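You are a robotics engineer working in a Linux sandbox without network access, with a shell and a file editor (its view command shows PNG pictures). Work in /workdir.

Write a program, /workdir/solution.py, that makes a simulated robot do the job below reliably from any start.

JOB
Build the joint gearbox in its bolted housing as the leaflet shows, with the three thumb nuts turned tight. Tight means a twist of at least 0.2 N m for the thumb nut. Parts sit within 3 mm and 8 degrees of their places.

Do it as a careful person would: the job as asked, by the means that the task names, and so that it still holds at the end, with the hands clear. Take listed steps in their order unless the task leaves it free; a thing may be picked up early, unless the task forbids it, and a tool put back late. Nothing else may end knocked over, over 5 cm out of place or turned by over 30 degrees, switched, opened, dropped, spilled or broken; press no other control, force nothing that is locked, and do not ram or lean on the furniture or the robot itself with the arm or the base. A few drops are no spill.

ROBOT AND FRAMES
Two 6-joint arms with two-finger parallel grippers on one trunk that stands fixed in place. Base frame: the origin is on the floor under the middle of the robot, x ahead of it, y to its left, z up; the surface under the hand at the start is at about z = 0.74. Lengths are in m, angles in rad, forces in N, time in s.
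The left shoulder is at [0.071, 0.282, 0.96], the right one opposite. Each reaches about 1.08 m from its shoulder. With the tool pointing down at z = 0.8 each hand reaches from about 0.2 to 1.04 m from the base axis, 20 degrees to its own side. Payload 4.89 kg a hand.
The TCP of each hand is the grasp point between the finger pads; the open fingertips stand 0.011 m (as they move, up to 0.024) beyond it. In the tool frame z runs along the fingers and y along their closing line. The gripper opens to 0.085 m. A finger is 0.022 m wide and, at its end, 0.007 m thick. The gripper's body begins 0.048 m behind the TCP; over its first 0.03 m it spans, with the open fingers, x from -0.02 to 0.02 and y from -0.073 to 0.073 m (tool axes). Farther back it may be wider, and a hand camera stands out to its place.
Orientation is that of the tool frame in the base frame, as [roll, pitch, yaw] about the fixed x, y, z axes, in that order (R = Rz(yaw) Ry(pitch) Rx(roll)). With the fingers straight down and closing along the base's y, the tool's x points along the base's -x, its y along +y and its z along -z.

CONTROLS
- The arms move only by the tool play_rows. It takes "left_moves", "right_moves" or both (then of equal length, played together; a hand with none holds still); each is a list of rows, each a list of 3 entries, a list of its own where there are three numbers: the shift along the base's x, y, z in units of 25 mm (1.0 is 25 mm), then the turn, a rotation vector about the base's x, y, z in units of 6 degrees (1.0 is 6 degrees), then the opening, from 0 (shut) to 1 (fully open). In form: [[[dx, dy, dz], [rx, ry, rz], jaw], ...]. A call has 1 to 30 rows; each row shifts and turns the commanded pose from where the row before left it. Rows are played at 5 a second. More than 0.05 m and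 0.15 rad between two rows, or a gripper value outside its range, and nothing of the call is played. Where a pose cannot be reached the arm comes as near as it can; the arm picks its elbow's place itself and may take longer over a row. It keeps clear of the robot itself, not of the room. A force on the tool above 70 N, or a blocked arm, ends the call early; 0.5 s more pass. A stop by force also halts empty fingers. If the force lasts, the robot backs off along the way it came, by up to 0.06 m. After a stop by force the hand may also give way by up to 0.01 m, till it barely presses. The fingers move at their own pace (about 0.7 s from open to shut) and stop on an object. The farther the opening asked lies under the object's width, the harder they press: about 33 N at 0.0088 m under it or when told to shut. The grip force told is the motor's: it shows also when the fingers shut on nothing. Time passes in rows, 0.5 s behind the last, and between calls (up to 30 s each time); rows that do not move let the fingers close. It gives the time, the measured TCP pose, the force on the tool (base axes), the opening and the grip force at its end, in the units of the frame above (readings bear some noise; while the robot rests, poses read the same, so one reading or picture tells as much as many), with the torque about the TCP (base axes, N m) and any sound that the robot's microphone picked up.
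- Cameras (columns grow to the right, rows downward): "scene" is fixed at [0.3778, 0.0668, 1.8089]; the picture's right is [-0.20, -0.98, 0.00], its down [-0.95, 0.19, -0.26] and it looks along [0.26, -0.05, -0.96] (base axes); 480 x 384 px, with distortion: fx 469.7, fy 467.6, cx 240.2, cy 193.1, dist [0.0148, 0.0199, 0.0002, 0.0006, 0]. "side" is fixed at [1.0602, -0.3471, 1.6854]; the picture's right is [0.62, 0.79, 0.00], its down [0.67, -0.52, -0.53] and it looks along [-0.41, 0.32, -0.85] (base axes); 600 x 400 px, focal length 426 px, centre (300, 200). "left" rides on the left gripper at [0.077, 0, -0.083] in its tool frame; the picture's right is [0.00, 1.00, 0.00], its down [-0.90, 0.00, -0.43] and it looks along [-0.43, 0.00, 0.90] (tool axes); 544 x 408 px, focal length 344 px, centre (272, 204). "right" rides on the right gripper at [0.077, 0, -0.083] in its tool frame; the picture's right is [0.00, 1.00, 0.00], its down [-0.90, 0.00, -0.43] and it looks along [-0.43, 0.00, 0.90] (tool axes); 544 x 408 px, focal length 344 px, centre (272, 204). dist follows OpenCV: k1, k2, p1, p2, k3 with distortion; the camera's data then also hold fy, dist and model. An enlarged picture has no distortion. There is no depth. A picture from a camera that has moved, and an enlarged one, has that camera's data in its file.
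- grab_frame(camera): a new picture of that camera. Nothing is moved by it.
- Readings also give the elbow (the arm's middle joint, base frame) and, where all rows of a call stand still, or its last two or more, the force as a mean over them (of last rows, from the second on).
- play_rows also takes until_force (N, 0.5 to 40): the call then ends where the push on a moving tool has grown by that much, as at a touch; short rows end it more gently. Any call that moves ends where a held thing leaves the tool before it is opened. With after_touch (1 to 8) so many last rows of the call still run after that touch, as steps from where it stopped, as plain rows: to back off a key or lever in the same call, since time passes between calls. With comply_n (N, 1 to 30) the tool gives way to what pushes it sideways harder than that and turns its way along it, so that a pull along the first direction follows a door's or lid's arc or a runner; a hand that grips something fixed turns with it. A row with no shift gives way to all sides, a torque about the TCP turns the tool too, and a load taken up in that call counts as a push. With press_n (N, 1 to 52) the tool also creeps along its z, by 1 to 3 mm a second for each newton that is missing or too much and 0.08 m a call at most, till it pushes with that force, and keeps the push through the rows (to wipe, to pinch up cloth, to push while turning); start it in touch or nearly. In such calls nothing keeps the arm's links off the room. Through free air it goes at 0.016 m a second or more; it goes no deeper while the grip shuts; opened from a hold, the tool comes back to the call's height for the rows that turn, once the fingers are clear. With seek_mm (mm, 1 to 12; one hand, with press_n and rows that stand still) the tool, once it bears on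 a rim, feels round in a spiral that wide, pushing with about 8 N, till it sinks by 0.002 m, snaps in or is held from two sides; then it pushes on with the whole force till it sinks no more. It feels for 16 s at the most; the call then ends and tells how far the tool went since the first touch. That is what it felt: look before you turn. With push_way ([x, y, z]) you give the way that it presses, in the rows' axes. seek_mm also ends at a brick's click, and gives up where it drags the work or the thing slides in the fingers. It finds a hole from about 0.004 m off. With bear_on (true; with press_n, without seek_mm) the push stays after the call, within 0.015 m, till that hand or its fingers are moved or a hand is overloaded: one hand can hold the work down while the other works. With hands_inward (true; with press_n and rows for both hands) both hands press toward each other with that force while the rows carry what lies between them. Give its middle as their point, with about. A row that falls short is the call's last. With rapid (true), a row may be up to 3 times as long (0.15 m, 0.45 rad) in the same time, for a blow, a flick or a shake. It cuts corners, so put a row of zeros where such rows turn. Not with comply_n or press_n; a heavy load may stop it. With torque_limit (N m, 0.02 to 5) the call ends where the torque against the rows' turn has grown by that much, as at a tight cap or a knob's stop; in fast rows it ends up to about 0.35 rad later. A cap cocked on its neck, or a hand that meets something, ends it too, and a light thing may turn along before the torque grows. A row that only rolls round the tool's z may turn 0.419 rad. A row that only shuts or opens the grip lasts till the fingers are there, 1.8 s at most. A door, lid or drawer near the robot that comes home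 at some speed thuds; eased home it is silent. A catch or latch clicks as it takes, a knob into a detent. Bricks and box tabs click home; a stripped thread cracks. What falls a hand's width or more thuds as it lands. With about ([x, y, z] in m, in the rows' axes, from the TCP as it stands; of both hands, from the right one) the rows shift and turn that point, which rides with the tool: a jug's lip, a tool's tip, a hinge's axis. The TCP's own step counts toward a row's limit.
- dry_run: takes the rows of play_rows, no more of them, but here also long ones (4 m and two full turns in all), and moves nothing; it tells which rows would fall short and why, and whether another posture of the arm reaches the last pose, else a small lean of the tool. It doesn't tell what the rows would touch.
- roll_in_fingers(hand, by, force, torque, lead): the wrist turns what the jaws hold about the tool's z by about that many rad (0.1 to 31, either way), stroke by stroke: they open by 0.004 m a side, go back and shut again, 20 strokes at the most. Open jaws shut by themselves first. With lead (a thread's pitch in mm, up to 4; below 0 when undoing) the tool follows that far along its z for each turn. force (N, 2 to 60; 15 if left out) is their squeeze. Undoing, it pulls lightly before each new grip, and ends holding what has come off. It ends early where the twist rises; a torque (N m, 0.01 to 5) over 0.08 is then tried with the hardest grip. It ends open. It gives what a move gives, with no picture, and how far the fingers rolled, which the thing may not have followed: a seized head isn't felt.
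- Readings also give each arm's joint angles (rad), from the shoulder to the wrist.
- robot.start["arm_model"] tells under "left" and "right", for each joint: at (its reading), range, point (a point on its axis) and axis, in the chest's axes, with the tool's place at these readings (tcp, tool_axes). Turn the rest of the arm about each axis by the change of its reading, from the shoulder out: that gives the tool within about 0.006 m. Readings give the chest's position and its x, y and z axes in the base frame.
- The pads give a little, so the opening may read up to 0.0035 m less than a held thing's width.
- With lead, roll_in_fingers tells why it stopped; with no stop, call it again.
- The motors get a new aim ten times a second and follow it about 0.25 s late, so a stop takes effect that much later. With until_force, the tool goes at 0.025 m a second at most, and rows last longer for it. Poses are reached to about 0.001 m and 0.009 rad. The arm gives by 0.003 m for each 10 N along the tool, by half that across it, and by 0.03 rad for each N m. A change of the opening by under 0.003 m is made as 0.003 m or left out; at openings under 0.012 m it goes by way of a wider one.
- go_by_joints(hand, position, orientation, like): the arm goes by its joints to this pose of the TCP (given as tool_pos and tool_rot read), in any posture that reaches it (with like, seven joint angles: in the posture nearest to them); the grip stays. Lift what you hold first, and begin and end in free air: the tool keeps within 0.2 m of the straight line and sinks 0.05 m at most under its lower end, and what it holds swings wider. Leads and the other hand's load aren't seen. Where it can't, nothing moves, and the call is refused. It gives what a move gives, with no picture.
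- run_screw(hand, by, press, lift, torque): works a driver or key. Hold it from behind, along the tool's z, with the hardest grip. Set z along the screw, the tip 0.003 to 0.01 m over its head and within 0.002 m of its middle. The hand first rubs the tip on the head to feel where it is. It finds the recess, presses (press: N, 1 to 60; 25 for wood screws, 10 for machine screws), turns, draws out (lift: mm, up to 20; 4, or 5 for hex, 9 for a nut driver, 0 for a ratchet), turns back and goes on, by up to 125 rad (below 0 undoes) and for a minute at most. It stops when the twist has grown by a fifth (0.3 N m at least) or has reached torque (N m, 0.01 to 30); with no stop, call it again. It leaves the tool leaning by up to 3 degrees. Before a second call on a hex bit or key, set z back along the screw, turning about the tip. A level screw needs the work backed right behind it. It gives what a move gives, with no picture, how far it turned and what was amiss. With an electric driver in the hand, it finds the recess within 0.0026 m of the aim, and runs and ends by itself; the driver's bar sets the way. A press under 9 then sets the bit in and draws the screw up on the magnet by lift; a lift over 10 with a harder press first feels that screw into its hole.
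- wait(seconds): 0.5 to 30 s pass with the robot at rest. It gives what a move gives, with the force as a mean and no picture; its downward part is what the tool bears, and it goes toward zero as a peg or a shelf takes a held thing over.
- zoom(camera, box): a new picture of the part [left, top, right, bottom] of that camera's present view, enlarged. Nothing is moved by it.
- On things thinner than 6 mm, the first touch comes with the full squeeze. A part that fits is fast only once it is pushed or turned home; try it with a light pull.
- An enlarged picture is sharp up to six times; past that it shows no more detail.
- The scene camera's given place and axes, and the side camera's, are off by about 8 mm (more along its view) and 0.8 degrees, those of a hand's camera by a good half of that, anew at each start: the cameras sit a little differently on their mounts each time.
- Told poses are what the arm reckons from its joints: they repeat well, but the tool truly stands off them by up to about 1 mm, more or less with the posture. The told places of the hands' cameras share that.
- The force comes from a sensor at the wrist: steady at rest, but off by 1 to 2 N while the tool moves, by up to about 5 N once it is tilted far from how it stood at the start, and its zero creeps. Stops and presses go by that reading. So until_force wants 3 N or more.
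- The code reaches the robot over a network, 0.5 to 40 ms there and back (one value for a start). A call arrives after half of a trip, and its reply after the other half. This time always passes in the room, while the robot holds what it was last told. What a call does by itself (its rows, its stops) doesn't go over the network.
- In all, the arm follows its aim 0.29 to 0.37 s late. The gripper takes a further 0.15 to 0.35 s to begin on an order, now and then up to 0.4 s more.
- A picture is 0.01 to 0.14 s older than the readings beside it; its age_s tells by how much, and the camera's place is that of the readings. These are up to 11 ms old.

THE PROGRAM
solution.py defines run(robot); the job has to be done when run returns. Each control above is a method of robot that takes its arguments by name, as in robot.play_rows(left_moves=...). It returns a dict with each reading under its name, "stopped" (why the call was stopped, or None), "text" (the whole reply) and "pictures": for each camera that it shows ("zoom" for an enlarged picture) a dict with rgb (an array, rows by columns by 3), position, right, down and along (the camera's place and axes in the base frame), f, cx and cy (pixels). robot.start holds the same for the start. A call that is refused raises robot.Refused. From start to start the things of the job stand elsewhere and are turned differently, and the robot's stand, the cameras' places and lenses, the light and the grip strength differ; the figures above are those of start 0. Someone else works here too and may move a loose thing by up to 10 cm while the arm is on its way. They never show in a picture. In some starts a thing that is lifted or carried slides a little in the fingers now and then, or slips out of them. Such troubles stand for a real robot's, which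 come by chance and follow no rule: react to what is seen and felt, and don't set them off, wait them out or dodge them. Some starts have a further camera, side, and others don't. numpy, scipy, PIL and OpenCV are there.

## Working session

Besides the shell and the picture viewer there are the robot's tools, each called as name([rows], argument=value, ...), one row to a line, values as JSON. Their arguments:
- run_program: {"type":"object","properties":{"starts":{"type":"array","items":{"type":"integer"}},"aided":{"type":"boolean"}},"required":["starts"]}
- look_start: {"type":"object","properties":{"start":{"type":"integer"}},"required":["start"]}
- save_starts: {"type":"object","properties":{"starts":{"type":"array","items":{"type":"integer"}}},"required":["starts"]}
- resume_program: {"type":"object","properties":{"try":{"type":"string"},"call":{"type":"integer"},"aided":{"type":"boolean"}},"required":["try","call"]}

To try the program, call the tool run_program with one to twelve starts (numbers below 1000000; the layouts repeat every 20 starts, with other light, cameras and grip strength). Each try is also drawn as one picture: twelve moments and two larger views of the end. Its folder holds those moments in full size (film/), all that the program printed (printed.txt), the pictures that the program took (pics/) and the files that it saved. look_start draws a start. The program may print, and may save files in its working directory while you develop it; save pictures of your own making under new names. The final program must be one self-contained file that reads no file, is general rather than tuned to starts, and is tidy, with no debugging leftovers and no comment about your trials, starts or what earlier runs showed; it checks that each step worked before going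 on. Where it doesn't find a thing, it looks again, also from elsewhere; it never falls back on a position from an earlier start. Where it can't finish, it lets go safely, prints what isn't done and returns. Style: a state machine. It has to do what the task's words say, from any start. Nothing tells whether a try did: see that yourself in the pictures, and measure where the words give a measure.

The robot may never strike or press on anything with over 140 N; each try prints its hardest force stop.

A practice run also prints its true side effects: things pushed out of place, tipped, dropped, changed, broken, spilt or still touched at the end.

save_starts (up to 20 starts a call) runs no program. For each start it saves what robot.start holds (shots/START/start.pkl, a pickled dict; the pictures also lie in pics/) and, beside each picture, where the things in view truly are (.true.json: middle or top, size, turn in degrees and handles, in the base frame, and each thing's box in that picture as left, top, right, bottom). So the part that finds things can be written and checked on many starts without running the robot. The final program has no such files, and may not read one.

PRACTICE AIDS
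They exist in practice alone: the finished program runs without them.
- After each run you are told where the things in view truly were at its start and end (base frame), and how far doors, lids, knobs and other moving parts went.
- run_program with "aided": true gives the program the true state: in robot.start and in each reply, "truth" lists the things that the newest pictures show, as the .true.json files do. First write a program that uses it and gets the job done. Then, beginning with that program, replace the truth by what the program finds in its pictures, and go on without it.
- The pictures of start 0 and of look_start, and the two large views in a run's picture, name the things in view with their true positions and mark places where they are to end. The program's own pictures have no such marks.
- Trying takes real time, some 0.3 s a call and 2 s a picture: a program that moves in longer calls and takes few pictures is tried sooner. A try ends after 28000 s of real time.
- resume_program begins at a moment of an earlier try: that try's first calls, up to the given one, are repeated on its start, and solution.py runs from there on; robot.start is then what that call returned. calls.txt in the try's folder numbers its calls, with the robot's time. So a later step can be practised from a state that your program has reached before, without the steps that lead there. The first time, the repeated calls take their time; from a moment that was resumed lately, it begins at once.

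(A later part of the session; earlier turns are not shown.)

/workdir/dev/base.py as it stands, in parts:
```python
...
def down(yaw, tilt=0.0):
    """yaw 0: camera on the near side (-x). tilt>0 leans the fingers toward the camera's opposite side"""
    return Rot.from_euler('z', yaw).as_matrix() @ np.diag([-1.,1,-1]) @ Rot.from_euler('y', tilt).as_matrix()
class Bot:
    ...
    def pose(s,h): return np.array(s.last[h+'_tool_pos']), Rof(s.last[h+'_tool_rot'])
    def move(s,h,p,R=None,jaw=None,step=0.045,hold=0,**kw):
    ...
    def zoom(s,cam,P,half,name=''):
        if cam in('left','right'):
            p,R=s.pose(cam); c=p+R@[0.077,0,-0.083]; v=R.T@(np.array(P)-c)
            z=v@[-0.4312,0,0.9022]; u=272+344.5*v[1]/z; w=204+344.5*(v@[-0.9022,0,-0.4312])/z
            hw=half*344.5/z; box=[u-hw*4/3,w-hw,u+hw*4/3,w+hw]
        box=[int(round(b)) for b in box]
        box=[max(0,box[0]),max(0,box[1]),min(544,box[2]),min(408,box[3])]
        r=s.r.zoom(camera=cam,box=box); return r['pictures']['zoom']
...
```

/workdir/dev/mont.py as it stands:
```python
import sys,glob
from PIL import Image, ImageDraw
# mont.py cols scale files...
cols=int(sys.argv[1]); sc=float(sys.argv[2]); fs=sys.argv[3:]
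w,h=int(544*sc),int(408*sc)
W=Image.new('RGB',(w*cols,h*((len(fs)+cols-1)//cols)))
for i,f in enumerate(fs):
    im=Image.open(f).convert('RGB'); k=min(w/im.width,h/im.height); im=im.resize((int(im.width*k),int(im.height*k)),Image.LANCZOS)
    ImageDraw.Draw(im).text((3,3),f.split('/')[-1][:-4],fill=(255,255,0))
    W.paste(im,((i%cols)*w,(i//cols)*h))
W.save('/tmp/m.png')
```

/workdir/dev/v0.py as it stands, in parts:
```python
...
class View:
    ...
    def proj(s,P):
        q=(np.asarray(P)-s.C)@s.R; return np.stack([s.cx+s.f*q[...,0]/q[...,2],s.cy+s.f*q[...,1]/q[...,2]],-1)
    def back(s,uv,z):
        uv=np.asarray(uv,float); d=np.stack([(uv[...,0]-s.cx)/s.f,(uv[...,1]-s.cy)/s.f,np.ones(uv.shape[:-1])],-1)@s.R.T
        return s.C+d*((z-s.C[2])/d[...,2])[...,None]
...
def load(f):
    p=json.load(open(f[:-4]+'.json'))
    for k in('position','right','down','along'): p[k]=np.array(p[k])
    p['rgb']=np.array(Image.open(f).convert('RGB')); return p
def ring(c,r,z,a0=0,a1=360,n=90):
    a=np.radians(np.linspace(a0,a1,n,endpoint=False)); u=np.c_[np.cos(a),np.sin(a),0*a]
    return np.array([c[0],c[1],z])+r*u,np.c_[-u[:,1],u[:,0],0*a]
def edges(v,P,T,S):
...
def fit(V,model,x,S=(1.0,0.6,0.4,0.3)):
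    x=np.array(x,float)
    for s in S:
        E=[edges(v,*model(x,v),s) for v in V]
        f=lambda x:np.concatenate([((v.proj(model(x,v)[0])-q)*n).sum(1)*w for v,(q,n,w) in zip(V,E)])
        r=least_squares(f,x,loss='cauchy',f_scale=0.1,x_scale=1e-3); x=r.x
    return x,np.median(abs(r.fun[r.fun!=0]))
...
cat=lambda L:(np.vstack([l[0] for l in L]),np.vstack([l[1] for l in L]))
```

View /tmp/m.png

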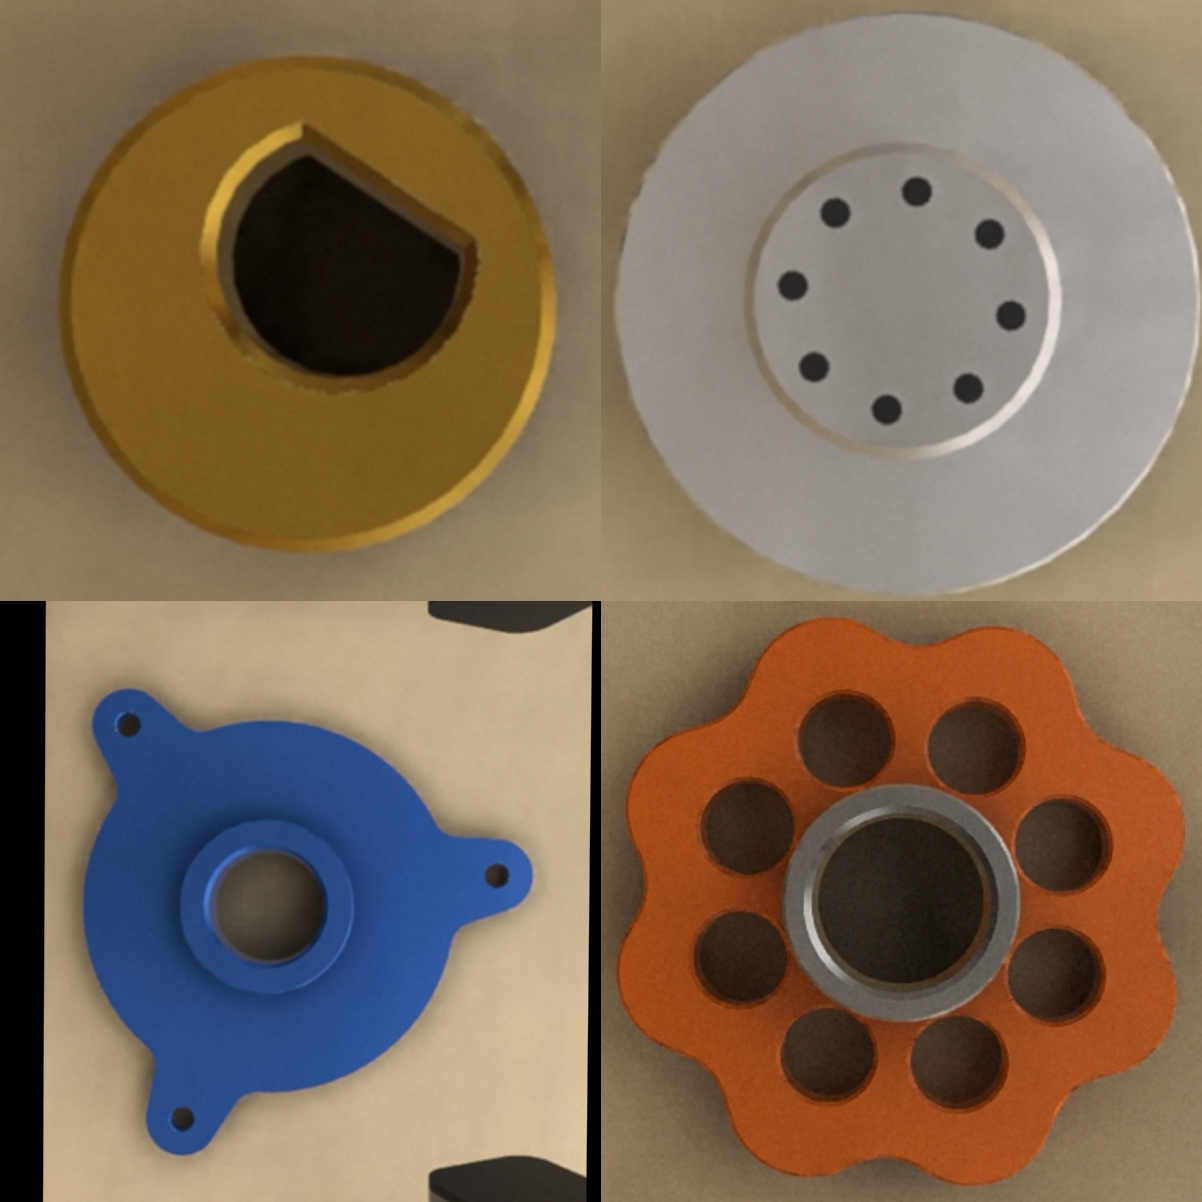

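```bash
cd /workdir; cat > /tmp/b.py <<'EOF'
import sys; sys.path.insert(0,'/workdir/dev')
from v0 import *
K=pickle.load(open('data/corr0.pkl','rb'))
xc,xf,xv,xd=pickle.load(open('/tmp/x.pkl','rb'))
def VV(ns,h='right',run='004'): return [View(load(f'runs/{run}_start0/pics/{n:03d}_zoom.png'),K[h][:6]) for n in ns]
u=lambda a:np.array([np.cos(a),np.sin(a)])
def holes(x,N,n=40): return cat([ring(x[:2]+x[3]*u(x[2]+2*np.pi*k/N),x[4],x[5],n=n) for k in range(N)])
def pr(name,x,e,ang=(2,)):
    y=x*1000
    for a in ang: y[a]=np.degrees(x[a])
    print(name,y,round(e,3))
S=(1.5,1,0.6,0.4,0.3)
V=VV([39,41],'left'); x,e=fit(V,lambda x,v:holes(x,8),[xd[0],xd[1],np.radians(19.7),.0252,.0072,.749],S); pr('disc holes',x,e); xh=x
v=V[0]; a=np.linspace(0,2*np.pi,360,endpoint=False); r=np.full(360,.04)
P=np.c_[x[0]+r*np.cos(a),x[1]+r*np.sin(a),r*0+x[5]]; q,n,w=edges(v,P,np.c_[-np.sin(a),np.cos(a),0*a],4); Q=v.back(q,x[5])[:,:2]-x[:2]
aa=np.arctan2(Q[:,1],Q[:,0])-x[2]; rr=np.hypot(*Q.T); A=np.c_[np.ones(360),*[np.cos(8*k*aa) for k in(1,2,3)],np.sin(8*aa),np.cos(aa),np.sin(aa)]
c=np.linalg.lstsq(A,rr,rcond=None)[0]; print('lobes',c*1000,np.std(A@c-rr)*1000)
V=VV([8,10]); x,e=fit(V,lambda x,v:holes(x,8,20),[xf[0],xf[1],np.radians(-8),.011,.0015,.788],S); pr('dots',x,e); xf=x
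V=VV([17,20]); x,e=fit(V,lambda x,v:holes(x,3),[xv[0],xv[1],np.radians(7.7),.069,.004,.746],S); pr('ears',x,e); xv=x
for r,z in((.0555,.746),(.0235,.757),(.017,.757)):
    x,e=fit(V,lambda x,v:ring(x[:2],x[2],x[3]),[xv[0],xv[1],r,z],S); pr('cover',x,e,())
x,e=fit(V,lambda x,v:cat([ring(xv[:2]+xv[3]*u(xv[2]+2*np.pi*k/3),x[0],xv[5],np.degrees(xv[2])+120*k-70,np.degrees(xv[2])+120*k+70) for k in range(3)]),[.0105],S); pr('ear r',x,e,())
def dee(c,a,r,d,z):
    h=np.degrees(np.arccos(d/r)); P,T=ring(c,r,z,np.degrees(a)+180+h,np.degrees(a)+540-h); s=np.linspace(-1,1,30)[:,None]*np.sqrt(r*r-d*d)*0.9
    t=np.r_[u(a+np.pi/2),0]; return cat([(P,T),(np.r_[c-d*u(a),z]+s*t,np.tile(t,(30,1)))])
V=VV([3,6]); x,e=fit(V,lambda x,v:dee(xc[:2]-x[0]*u(x[1]),x[1],x[2],x[3],xc[3]),[.0025,np.radians(-124),.007,.0043],(.4,.3,.2)); pr('D outer',x,e,(1,))
x,e=fit(V[:1],lambda x,v:dee(xc[:2]-x[0]*u(x[1]),x[1],x[2],x[3],xc[3]-.001),[.0025,np.radians(-124),.0061,.0033],(.4,.3,.2)); pr('D inner',x,e,(1,))
D=pickle.load(open('data/cal0.pkl','rb')); V=[View(p,K['right'][:6]) for h,r,p in D if h=='right']; V=V[:9]+V[10:]+VV([13,14,17,18],run='003')
k=K['right']; x,e=fit(V,lambda x,v:holes(x,9),[k[6],k[7],k[9],.048,.0072,.7715],(.4,.3,.3)); pr('holes',x,e); xh=x
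x,e=fit(V,lambda x,v:holes(x,9),[k[6],k[7],k[9],.048,.0062,.7705],(.4,.3,.3)); pr('holes in',x,e)
x,e=fit(V,lambda x,v:ring(x[:2],x[2],x[3]),[xh[0],xh[1],.0805,.7715],S); pr('rim',x,e,())
def tri(pts,z0):
    return least_squares(lambda P:np.concatenate([v.proj(P)-q for v,q in pts]),z0).x
best=[]
for nm,c,zs in(('pilot',xh[:2],np.arange(.79,.82,.001)),('stud',xh[:2]+.069*u(xh[2]+np.pi),np.arange(.80,.84,.001))):
    sc=[np.mean([cv2.getRectSubPix(v.img[...,1],(3,3),tuple(map(float,v.proj(np.r_[c,z])))).mean() for v in V]) for z in zs]; print(nm,[(int(z*1000),int(s)) for z,s in zip(zs,sc)][::2])
pickle.dump((xh,xf),open('/tmp/y.pkl','wb'))
# side projections
def side(v,c,hw,z0,z1,res):
    d=np.r_[c,0]-v.C; d[2]=0; d/=np.linalg.norm(d); t=np.array([d[1],-d[0],0])
    s,z=np.meshgrid(np.arange(-hw,hw,res),np.arange(z1,z0,-res)); P=np.r_[c,0]+s[...,None]*t+z[...,None]*[0,0,1]; q=v.proj(P).astype('f')
    im=cv2.remap(v.img,q[...,0],q[...,1],cv2.INTER_LINEAR).astype(np.uint8)
    for zz in np.arange(np.ceil(z0*200)/200,z1,.005):
        y=int((z1-zz)/res); cv2.line(im,(0,y),(15,y),(0,255,0)); cv2.line(im,(im.shape[1]//2-3,y),(im.shape[1]//2+3,y),(0,255,0)); cv2.putText(im,str(int(round(zz*1000))),(17,y+4),0,.4,(0,255,0))
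    return im
ims=[side(V[-1],xh[:2],.012,.76,.83,.0001),side(V[-2],xh[:2]+.069*u(xh[2]+np.pi*5/3),.012,.76,.83,.0001),side(V[-2],xh[:2]+.069*u(xh[2]+np.pi/3),.012,.76,.83,.0001),side(VV([34])[0],xf[:2],.04,.725,.795,.0001)]
ims=[i[:700] for i in ims]
cv2.imwrite('/tmp/m.png',np.hstack(ims)[...,::-1])
EOF
python3 /tmp/b.py | sed 's/np.float64//g'
```

```text
disc holes [624.67 343.99  19.3   25.54   7.01 749.5 ] 0.047
lobes [41.18  2.21 -1.12 -0.71  0.05  0.03 -0.  ] 1.155845930723097
dots [ 643.79 -401.86   -7.87   11.      1.41  788.27] 0.034
ears [ 648.64 -207.54    7.95   69.09    3.58  745.84] 0.254
cover [ 648.26 -207.68   55.13  746.44] 0.413
cover [ 648.15 -207.55   23.4   757.53] 0.291
cover [ 647.67 -207.31   16.21  756.67] 0.284
ear r [9.71] 0.347
D outer [   2.86 -130.09    6.91    3.95] 0.071
D inner [   2.99 -129.46    6.15    3.49] 0.039
holes [650.64   0.28 -89.95  47.98   6.92 772.55] 0.162
holes in [650.75   0.23 -89.93  48.04   6.11 770.74] 0.111
rim [650.67   0.27  80.94 770.89] 0.094
pilot [(790, 59), (792, 59), (794, 67), (796, 88), (798, 115), (800, 140), (802, 154), (804, 165), (806, 161), (808, 142), (810, 111), (812, 96), (814, 92), (816, 91), (818, 90)]
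stud [(800, 111), (802, 109), (804, 111), (806, 109), (808, 111), (810, 119), (812, 145), (814, 161), (816, 159), (818, 137), (820, 121), (822, 121), (824, 123), (826, 124), (828, 123), (830, 123), (832, 115), (834, 112), (836, 111), (838, 113)]
```

View /tmp/m.png

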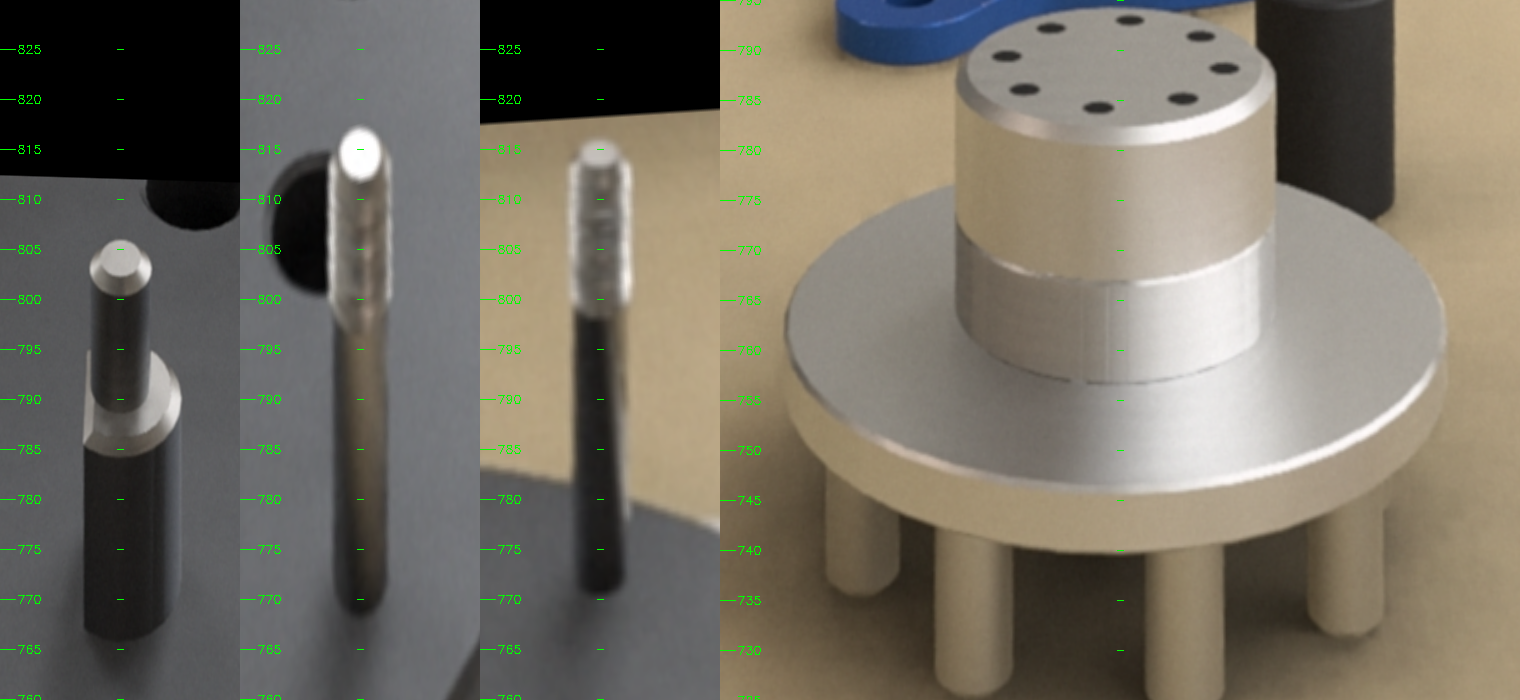

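```bash
cd /workdir; cat dev/base.py > solution.py; cat >> solution.py <<'EOF'
def run(robot):
    b=Bot(robot); out=[]
    sc=robot.start['pictures']['scene']
    def zs(P,half):
        q=np.c_[sc['right'],sc['down'],sc['along']].T@(np.array(P)-sc['position']); u=sc['cx']+sc['f']*q[0]/q[2]; v=sc['cy']+sc['f']*q[1]/q[2]; h=half*sc['f']/q[2]
        return robot.zoom(camera='scene',box=[int(max(0,u-h*1.25)),int(max(0,v-h)),int(min(480,u+h*1.25)),int(min(384,v+h))])['pictures']['zoom']
    H=np.array([0.651,0.0,0.772])
    for p,yaw,t in (([0.75,-0.15,1.1],0,0.2),([0.6,-0.15,1.05],0,-0.2),([0.6,0.1,1.05],0,-0.2),([0.75,-0.3,1.05],1.0,-0.1),([0.62,0.1,0.93],0.5,-0.1),([0.68,0.15,0.93],0,0.44)):
        if p[1]>0 and b.pose('left')[0][1]<0.45: b.move('left',[0.45,0.55,1.1])
        b.move('right',p,down(yaw,t),hold=2); robot.grab_frame(camera='right')
    b.move('left',[0.45,0.55,1.1])
    b.move('right',[0.6,-0.1,1.1],down(0))
    R=Rot.from_euler('z',math.pi/2).as_matrix()@down(0,-math.pi/2)
    b.move('right',[0.5,0.1,1.1],down(math.pi/2))
    b.move('right',[0.42,0.12,1.1],R,hold=2)
    for j in (1,0.6,0.4,0.2,0.0):
        b.move('right',b.pose('right')[0],jaw=j,hold=4); p,Q=b.pose('right')
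        out.append((p,Q,b.last['right_width'],zs(p-Q[:,2]*0.04,0.09)))
    b.move('right',p,R@Rot.from_euler('z',math.pi/2).as_matrix(),jaw=0.2,hold=2); p,Q=b.pose('right')
    out.append((p,Q,b.last['right_width'],zs(p-Q[:,2]*0.08,0.16)))
    pickle.dump(out,open('hand.pkl','wb'))
EOF
```

```text
(no output)
```

run_program(starts=[0])

```text
start 0: the program ran to its end; ended at 40 s after 29 calls; force stops 0; side effects: none; picture: runs/006_start0/film.png
truly, at the start (base frame, m): ring pin middle [0.787, 0.213, 0.76], turned 29.0 degrees; ring pin middle [0.568, 0.257, 0.76], turned -90.0 degrees; ring pin middle [0.481, -0.04, 0.76], turned 114.0 degrees; ring pin middle [0.443, 0.076, 0.76], turned 147.0 degrees; ring pin middle [0.665, 0.105, 0.76], turned -1.0 degrees; ring pin middle [0.753, 0.116, 0.76], turned 57.0 degrees; ring pin middle [0.754, 0.014, 0.76], turned 117.0 degrees; ring pin middle [0.58, 0.172, 0.76], turned -147.0 degrees; ring pin middle [0.703, 0.348, 0.76], turned -87.0 degrees; cam middle [0.539, -0.112, 0.75], turned -124.0 degrees; lobed disc middle [0.623, 0.344, 0.749], turned 177.0 degrees; output flange middle [0.643, -0.402, 0.764], turned -98.0 degrees; gearbox cover middle [0.65, -0.208, 0.749], turned -172.0 degrees; spacer middle [0.518, -0.194, 0.754], turned 18.0 degrees; spacer middle [0.448, -0.332, 0.754], turned -4.0 degrees; spacer middle [0.669, -0.325, 0.754], turned -123.0 degrees
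truly, at the end (base frame, m): ring pin middle [0.787, 0.213, 0.76], turned 29.0 degrees; ring pin middle [0.568, 0.257, 0.76], turned -90.0 degrees; ring pin middle [0.481, -0.04, 0.76], turned 114.0 degrees; ring pin middle [0.443, 0.076, 0.76], turned 147.0 degrees; ring pin middle [0.665, 0.105, 0.76], turned -1.0 degrees; ring pin middle [0.753, 0.116, 0.76], turned 57.0 degrees; ring pin middle [0.754, 0.014, 0.76], turned 117.0 degrees; ring pin middle [0.58, 0.172, 0.76], turned -147.0 degrees; ring pin middle [0.703, 0.348, 0.76], turned -87.0 degrees; cam middle [0.539, -0.112, 0.75], turned -124.0 degrees; lobed disc middle [0.623, 0.344, 0.749], turned 177.0 degrees; output flange middle [0.643, -0.402, 0.764], turned -98.0 degrees; gearbox cover middle [0.65, -0.208, 0.749], turned -172.0 degrees; spacer middle [0.518, -0.194, 0.754], turned 18.0 degrees; spacer middle [0.448, -0.332, 0.754], turned -4.0 degrees; spacer middle [0.669, -0.325, 0.754], turned -123.0 degrees
```

```bash
cd /workdir; cat > /tmp/a.py <<'EOF'
import sys; sys.path.insert(0,'/workdir/dev')
from v0 import *
D=pickle.load(open('runs/006_start0/hand.pkl','rb')); ims=[]
for i,(p,R,w,pic) in enumerate(D):
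    v=View(pic); res=0.0004 if i<5 else 0.0006; hw=0.09 if i<5 else 0.135; top=0.045; n=500
    s,z=np.meshgrid(np.arange(-hw,hw-1e-9,res)[:450],top-res*np.arange(n)[::-1])
    ax=R[:,1] if i<5 else R[:,0]
    q=v.proj(p+s[...,None]*ax+z[...,None]*R[:,2]).astype('f'); im=np.clip(cv2.remap(v.img,q[...,0],q[...,1],cv2.INTER_LINEAR)*1.5,0,255).astype(np.uint8)
    for zz in np.arange(-0.24,0.045,0.02):
        for ss in np.arange(-0.12,0.121,0.02):
            cv2.circle(im,(int((ss+hw)/res),int(n-1-(top-zz)/res)),1,(255,0,0) if abs(zz)<1e-6 or abs(ss)<1e-6 else (0,255,0),-1)
    cv2.putText(im,str(w),(3,20),0,0.6,(255,255,0),2); ims.append(im); print(p,w,R[:,2])
cv2.imwrite('/tmp/m1.png',np.vstack([np.hstack(ims[:3]),np.hstack(ims[3:])])[...,::-1])
EOF
python3 /tmp/a.py; python3 dev/mont.py 3 1 $(ls runs/006_start0/pics/*right.png | grep -v 000_)
```

```text
[0.42 0.12 1.1 ] 0.0853 [ 0.    1.   -0.01]
[0.42 0.12 1.1 ] 0.0513 [0. 1. 0.]
[0.42 0.12 1.1 ] 0.0345 [-0.  1.  0.]
[0.42 0.12 1.1 ] 0.0171 [-0.  1.  0.]
[0.42 0.12 1.1 ] 0.0 [-0.  1.  0.]
[0.42 0.12 1.1 ] 0.0168 [-0.  1. -0.]
```

View /tmp/m1.png

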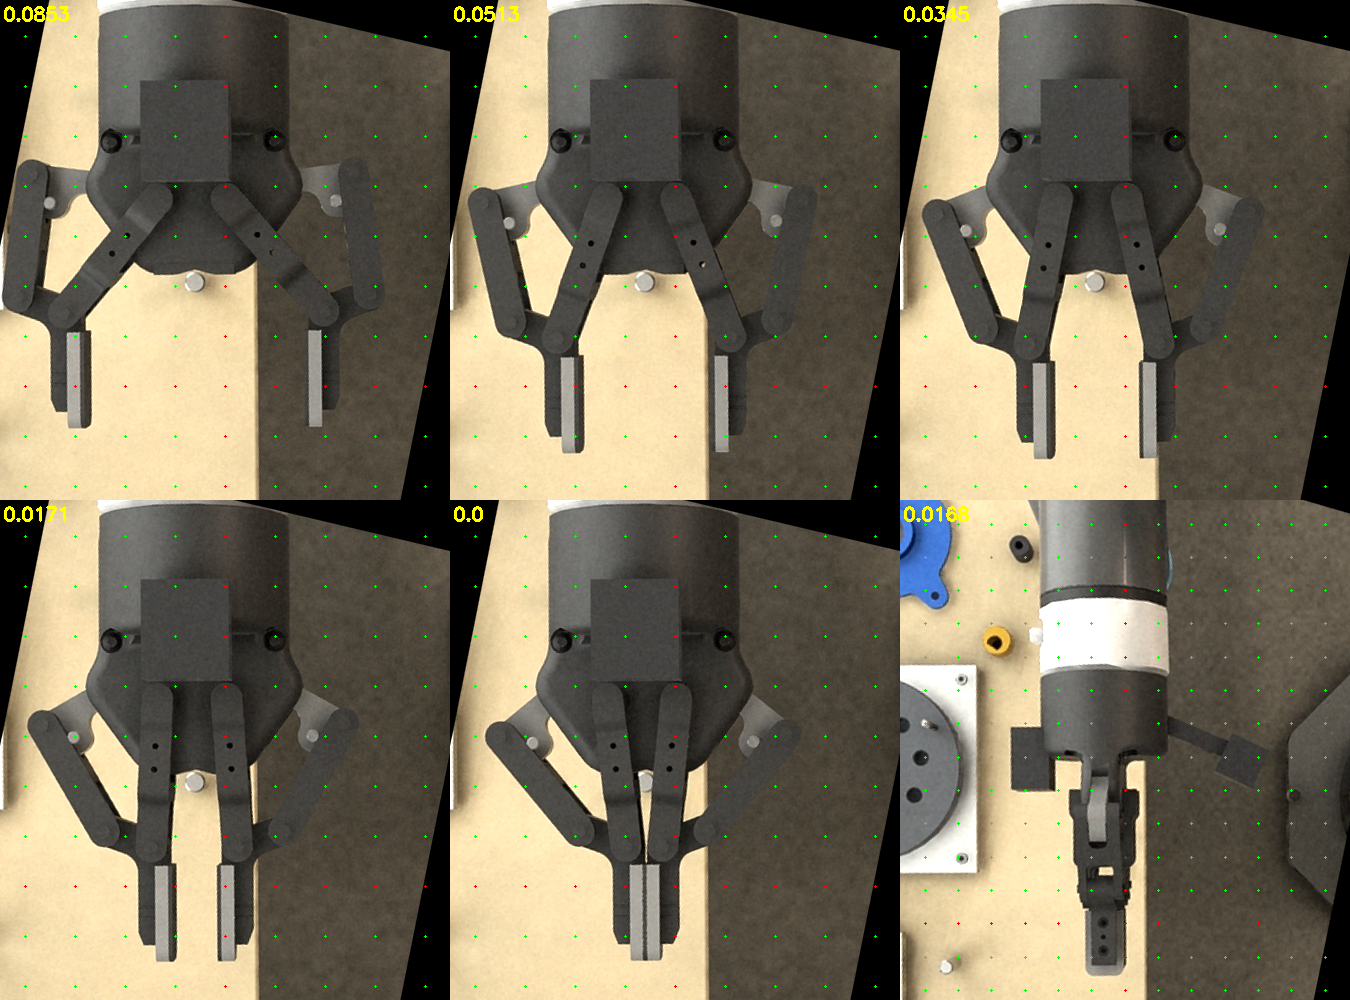

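View /tmp/m.png

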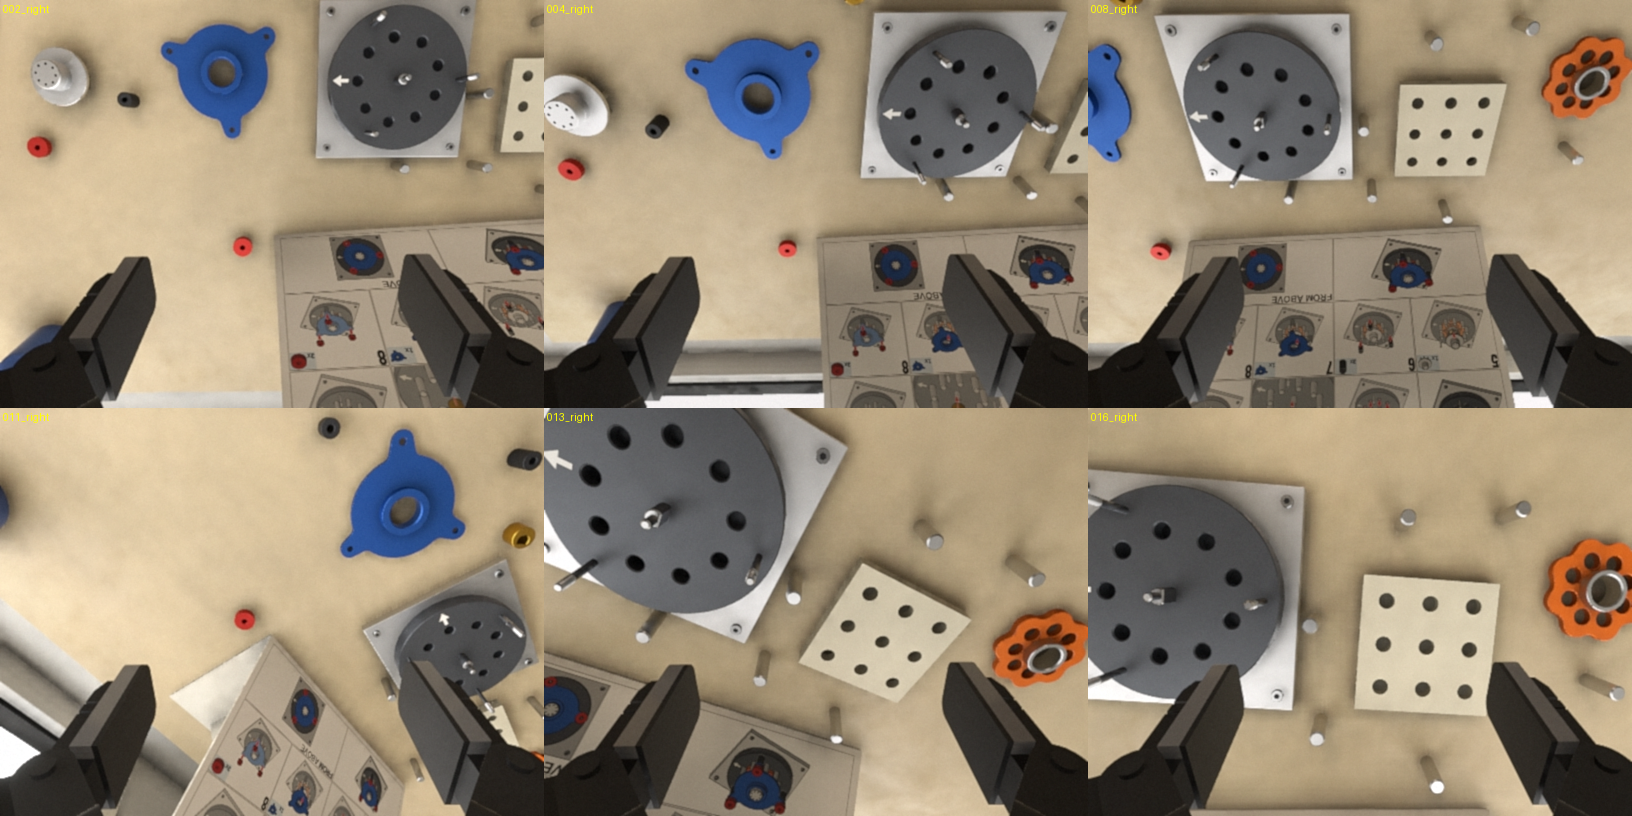

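```bash
cd /workdir; cat > /tmp/a.py <<'EOF'
import sys; sys.path.insert(0,'/workdir/dev')
from v0 import *
K=pickle.load(open('data/corr0.pkl','rb'))['right'][:6]
V={n:View(load(f'runs/006_start0/pics/{n:03d}_right.png'),K) for n in (2,4,8,11,13,16)}
V[0]=View(load('runs/003_start0/pics/004_right.png'),K)
def tri(name,pts):
    r=least_squares(lambda P:np.concatenate([V[n].proj(P)-q for n,q in pts.items()]),[.7,0,.76]); print(name,r.x*1000,abs(r.fun).max().round(1)); return r.x
tri('rack c',{16:(276,167),13:(318,155),8:(313,85)});tri('rack c',{16:(411,176),13:(426,212),8:(418,84)});tri('rack c',{16:(267,301),13:(255,253),8:(307,176)})
tri('rack h',{16:(298,193),13:(326,186),8:(329,103)});tri('rack h',{16:(338,239),13:(338,234),8:(357,133)});tri('rack h',{16:(377,284),13:(348,275),8:(381,161)})
tri('plate',{13:(303,41),16:(216,79),8:(261,15)});tri('plate',{13:(200,233),16:(204,301),8:(265,178),2:(457,156)});tri('plate',{2:(317,157),4:(317,177),8:(118,180)})
a=tri('leaf above',{2:(360,257),4:(350,266),8:(173,268),11:(302,302),0:(205,123)})
b=tri('leaf 8',{2:(299,361),4:(293,370),8:(140,367),0:(131,233)})
c=tri('leaf corner',{2:(276,236),4:(274,239),8:(103,241),11:(271,233),0:(119,79)})
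d=tri('leaf corner',{8:(391,230),13:(316,341),0:(464,76)})
ex=(c-d); ex[2]=0; ex/=np.linalg.norm(ex); up=b-c; up-=ex*(up@ex); up/=np.linalg.norm(up); print(ex,up,np.degrees(np.arcsin(up[2])),np.linalg.norm(c-d))
o=(c+d)/2; res=0.0006; s,t=np.meshgrid(np.arange(-.24,.24,res),np.arange(.39,-.03,-res)); ims=[]
for v in (V[0],View(load('runs/002_start0/pics/001_zoom.png'))):
    q=v.proj(o+s[...,None]*ex+t[...,None]*up).astype('f'); im=cv2.remap(v.img,q[...,0],q[...,1],cv2.INTER_LINEAR).astype(np.uint8)
    for x in np.arange(-.2,.21,.05):
        for y in np.arange(0,.39,.05): cv2.circle(im,(int((x+.24)/res),int((.39-y)/res)),2,(0,255,0),-1)
    ims.append(im)
cv2.imwrite('/tmp/m.png',np.hstack(ims)[...,::-1])
EOF
python3 /tmp/a.py
```

```text
rack c [625.21 144.83 754.1 ] 0.5
rack c [624.77 255.31 756.3 ] 0.6
rack c [738.46 145.74 751.63] 0.6
rack h [644.64 164.12 756.22] 0.4
rack h [680.25 200.   756.36] 0.7
rack h [715.97 235.23 757.52] 1.9
plate [560.08  92.04 754.61] 0.4
plate [742.26  92.25 750.03] 0.7
plate [741.78 -90.23 752.36] 0.4
leaf above [868.41 -37.2  782.76] 1.6
leaf 8 [ 968.33 -116.62  867.1 ] 26.2
leaf corner [ 848.29 -142.89  742.66] 10.9
leaf corner [838.67 278.32 735.08] 2.7
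[ 0.02 -1.    0.  ] [0.7  0.02 0.72] 45.89580129140494 0.4213821805431063
```

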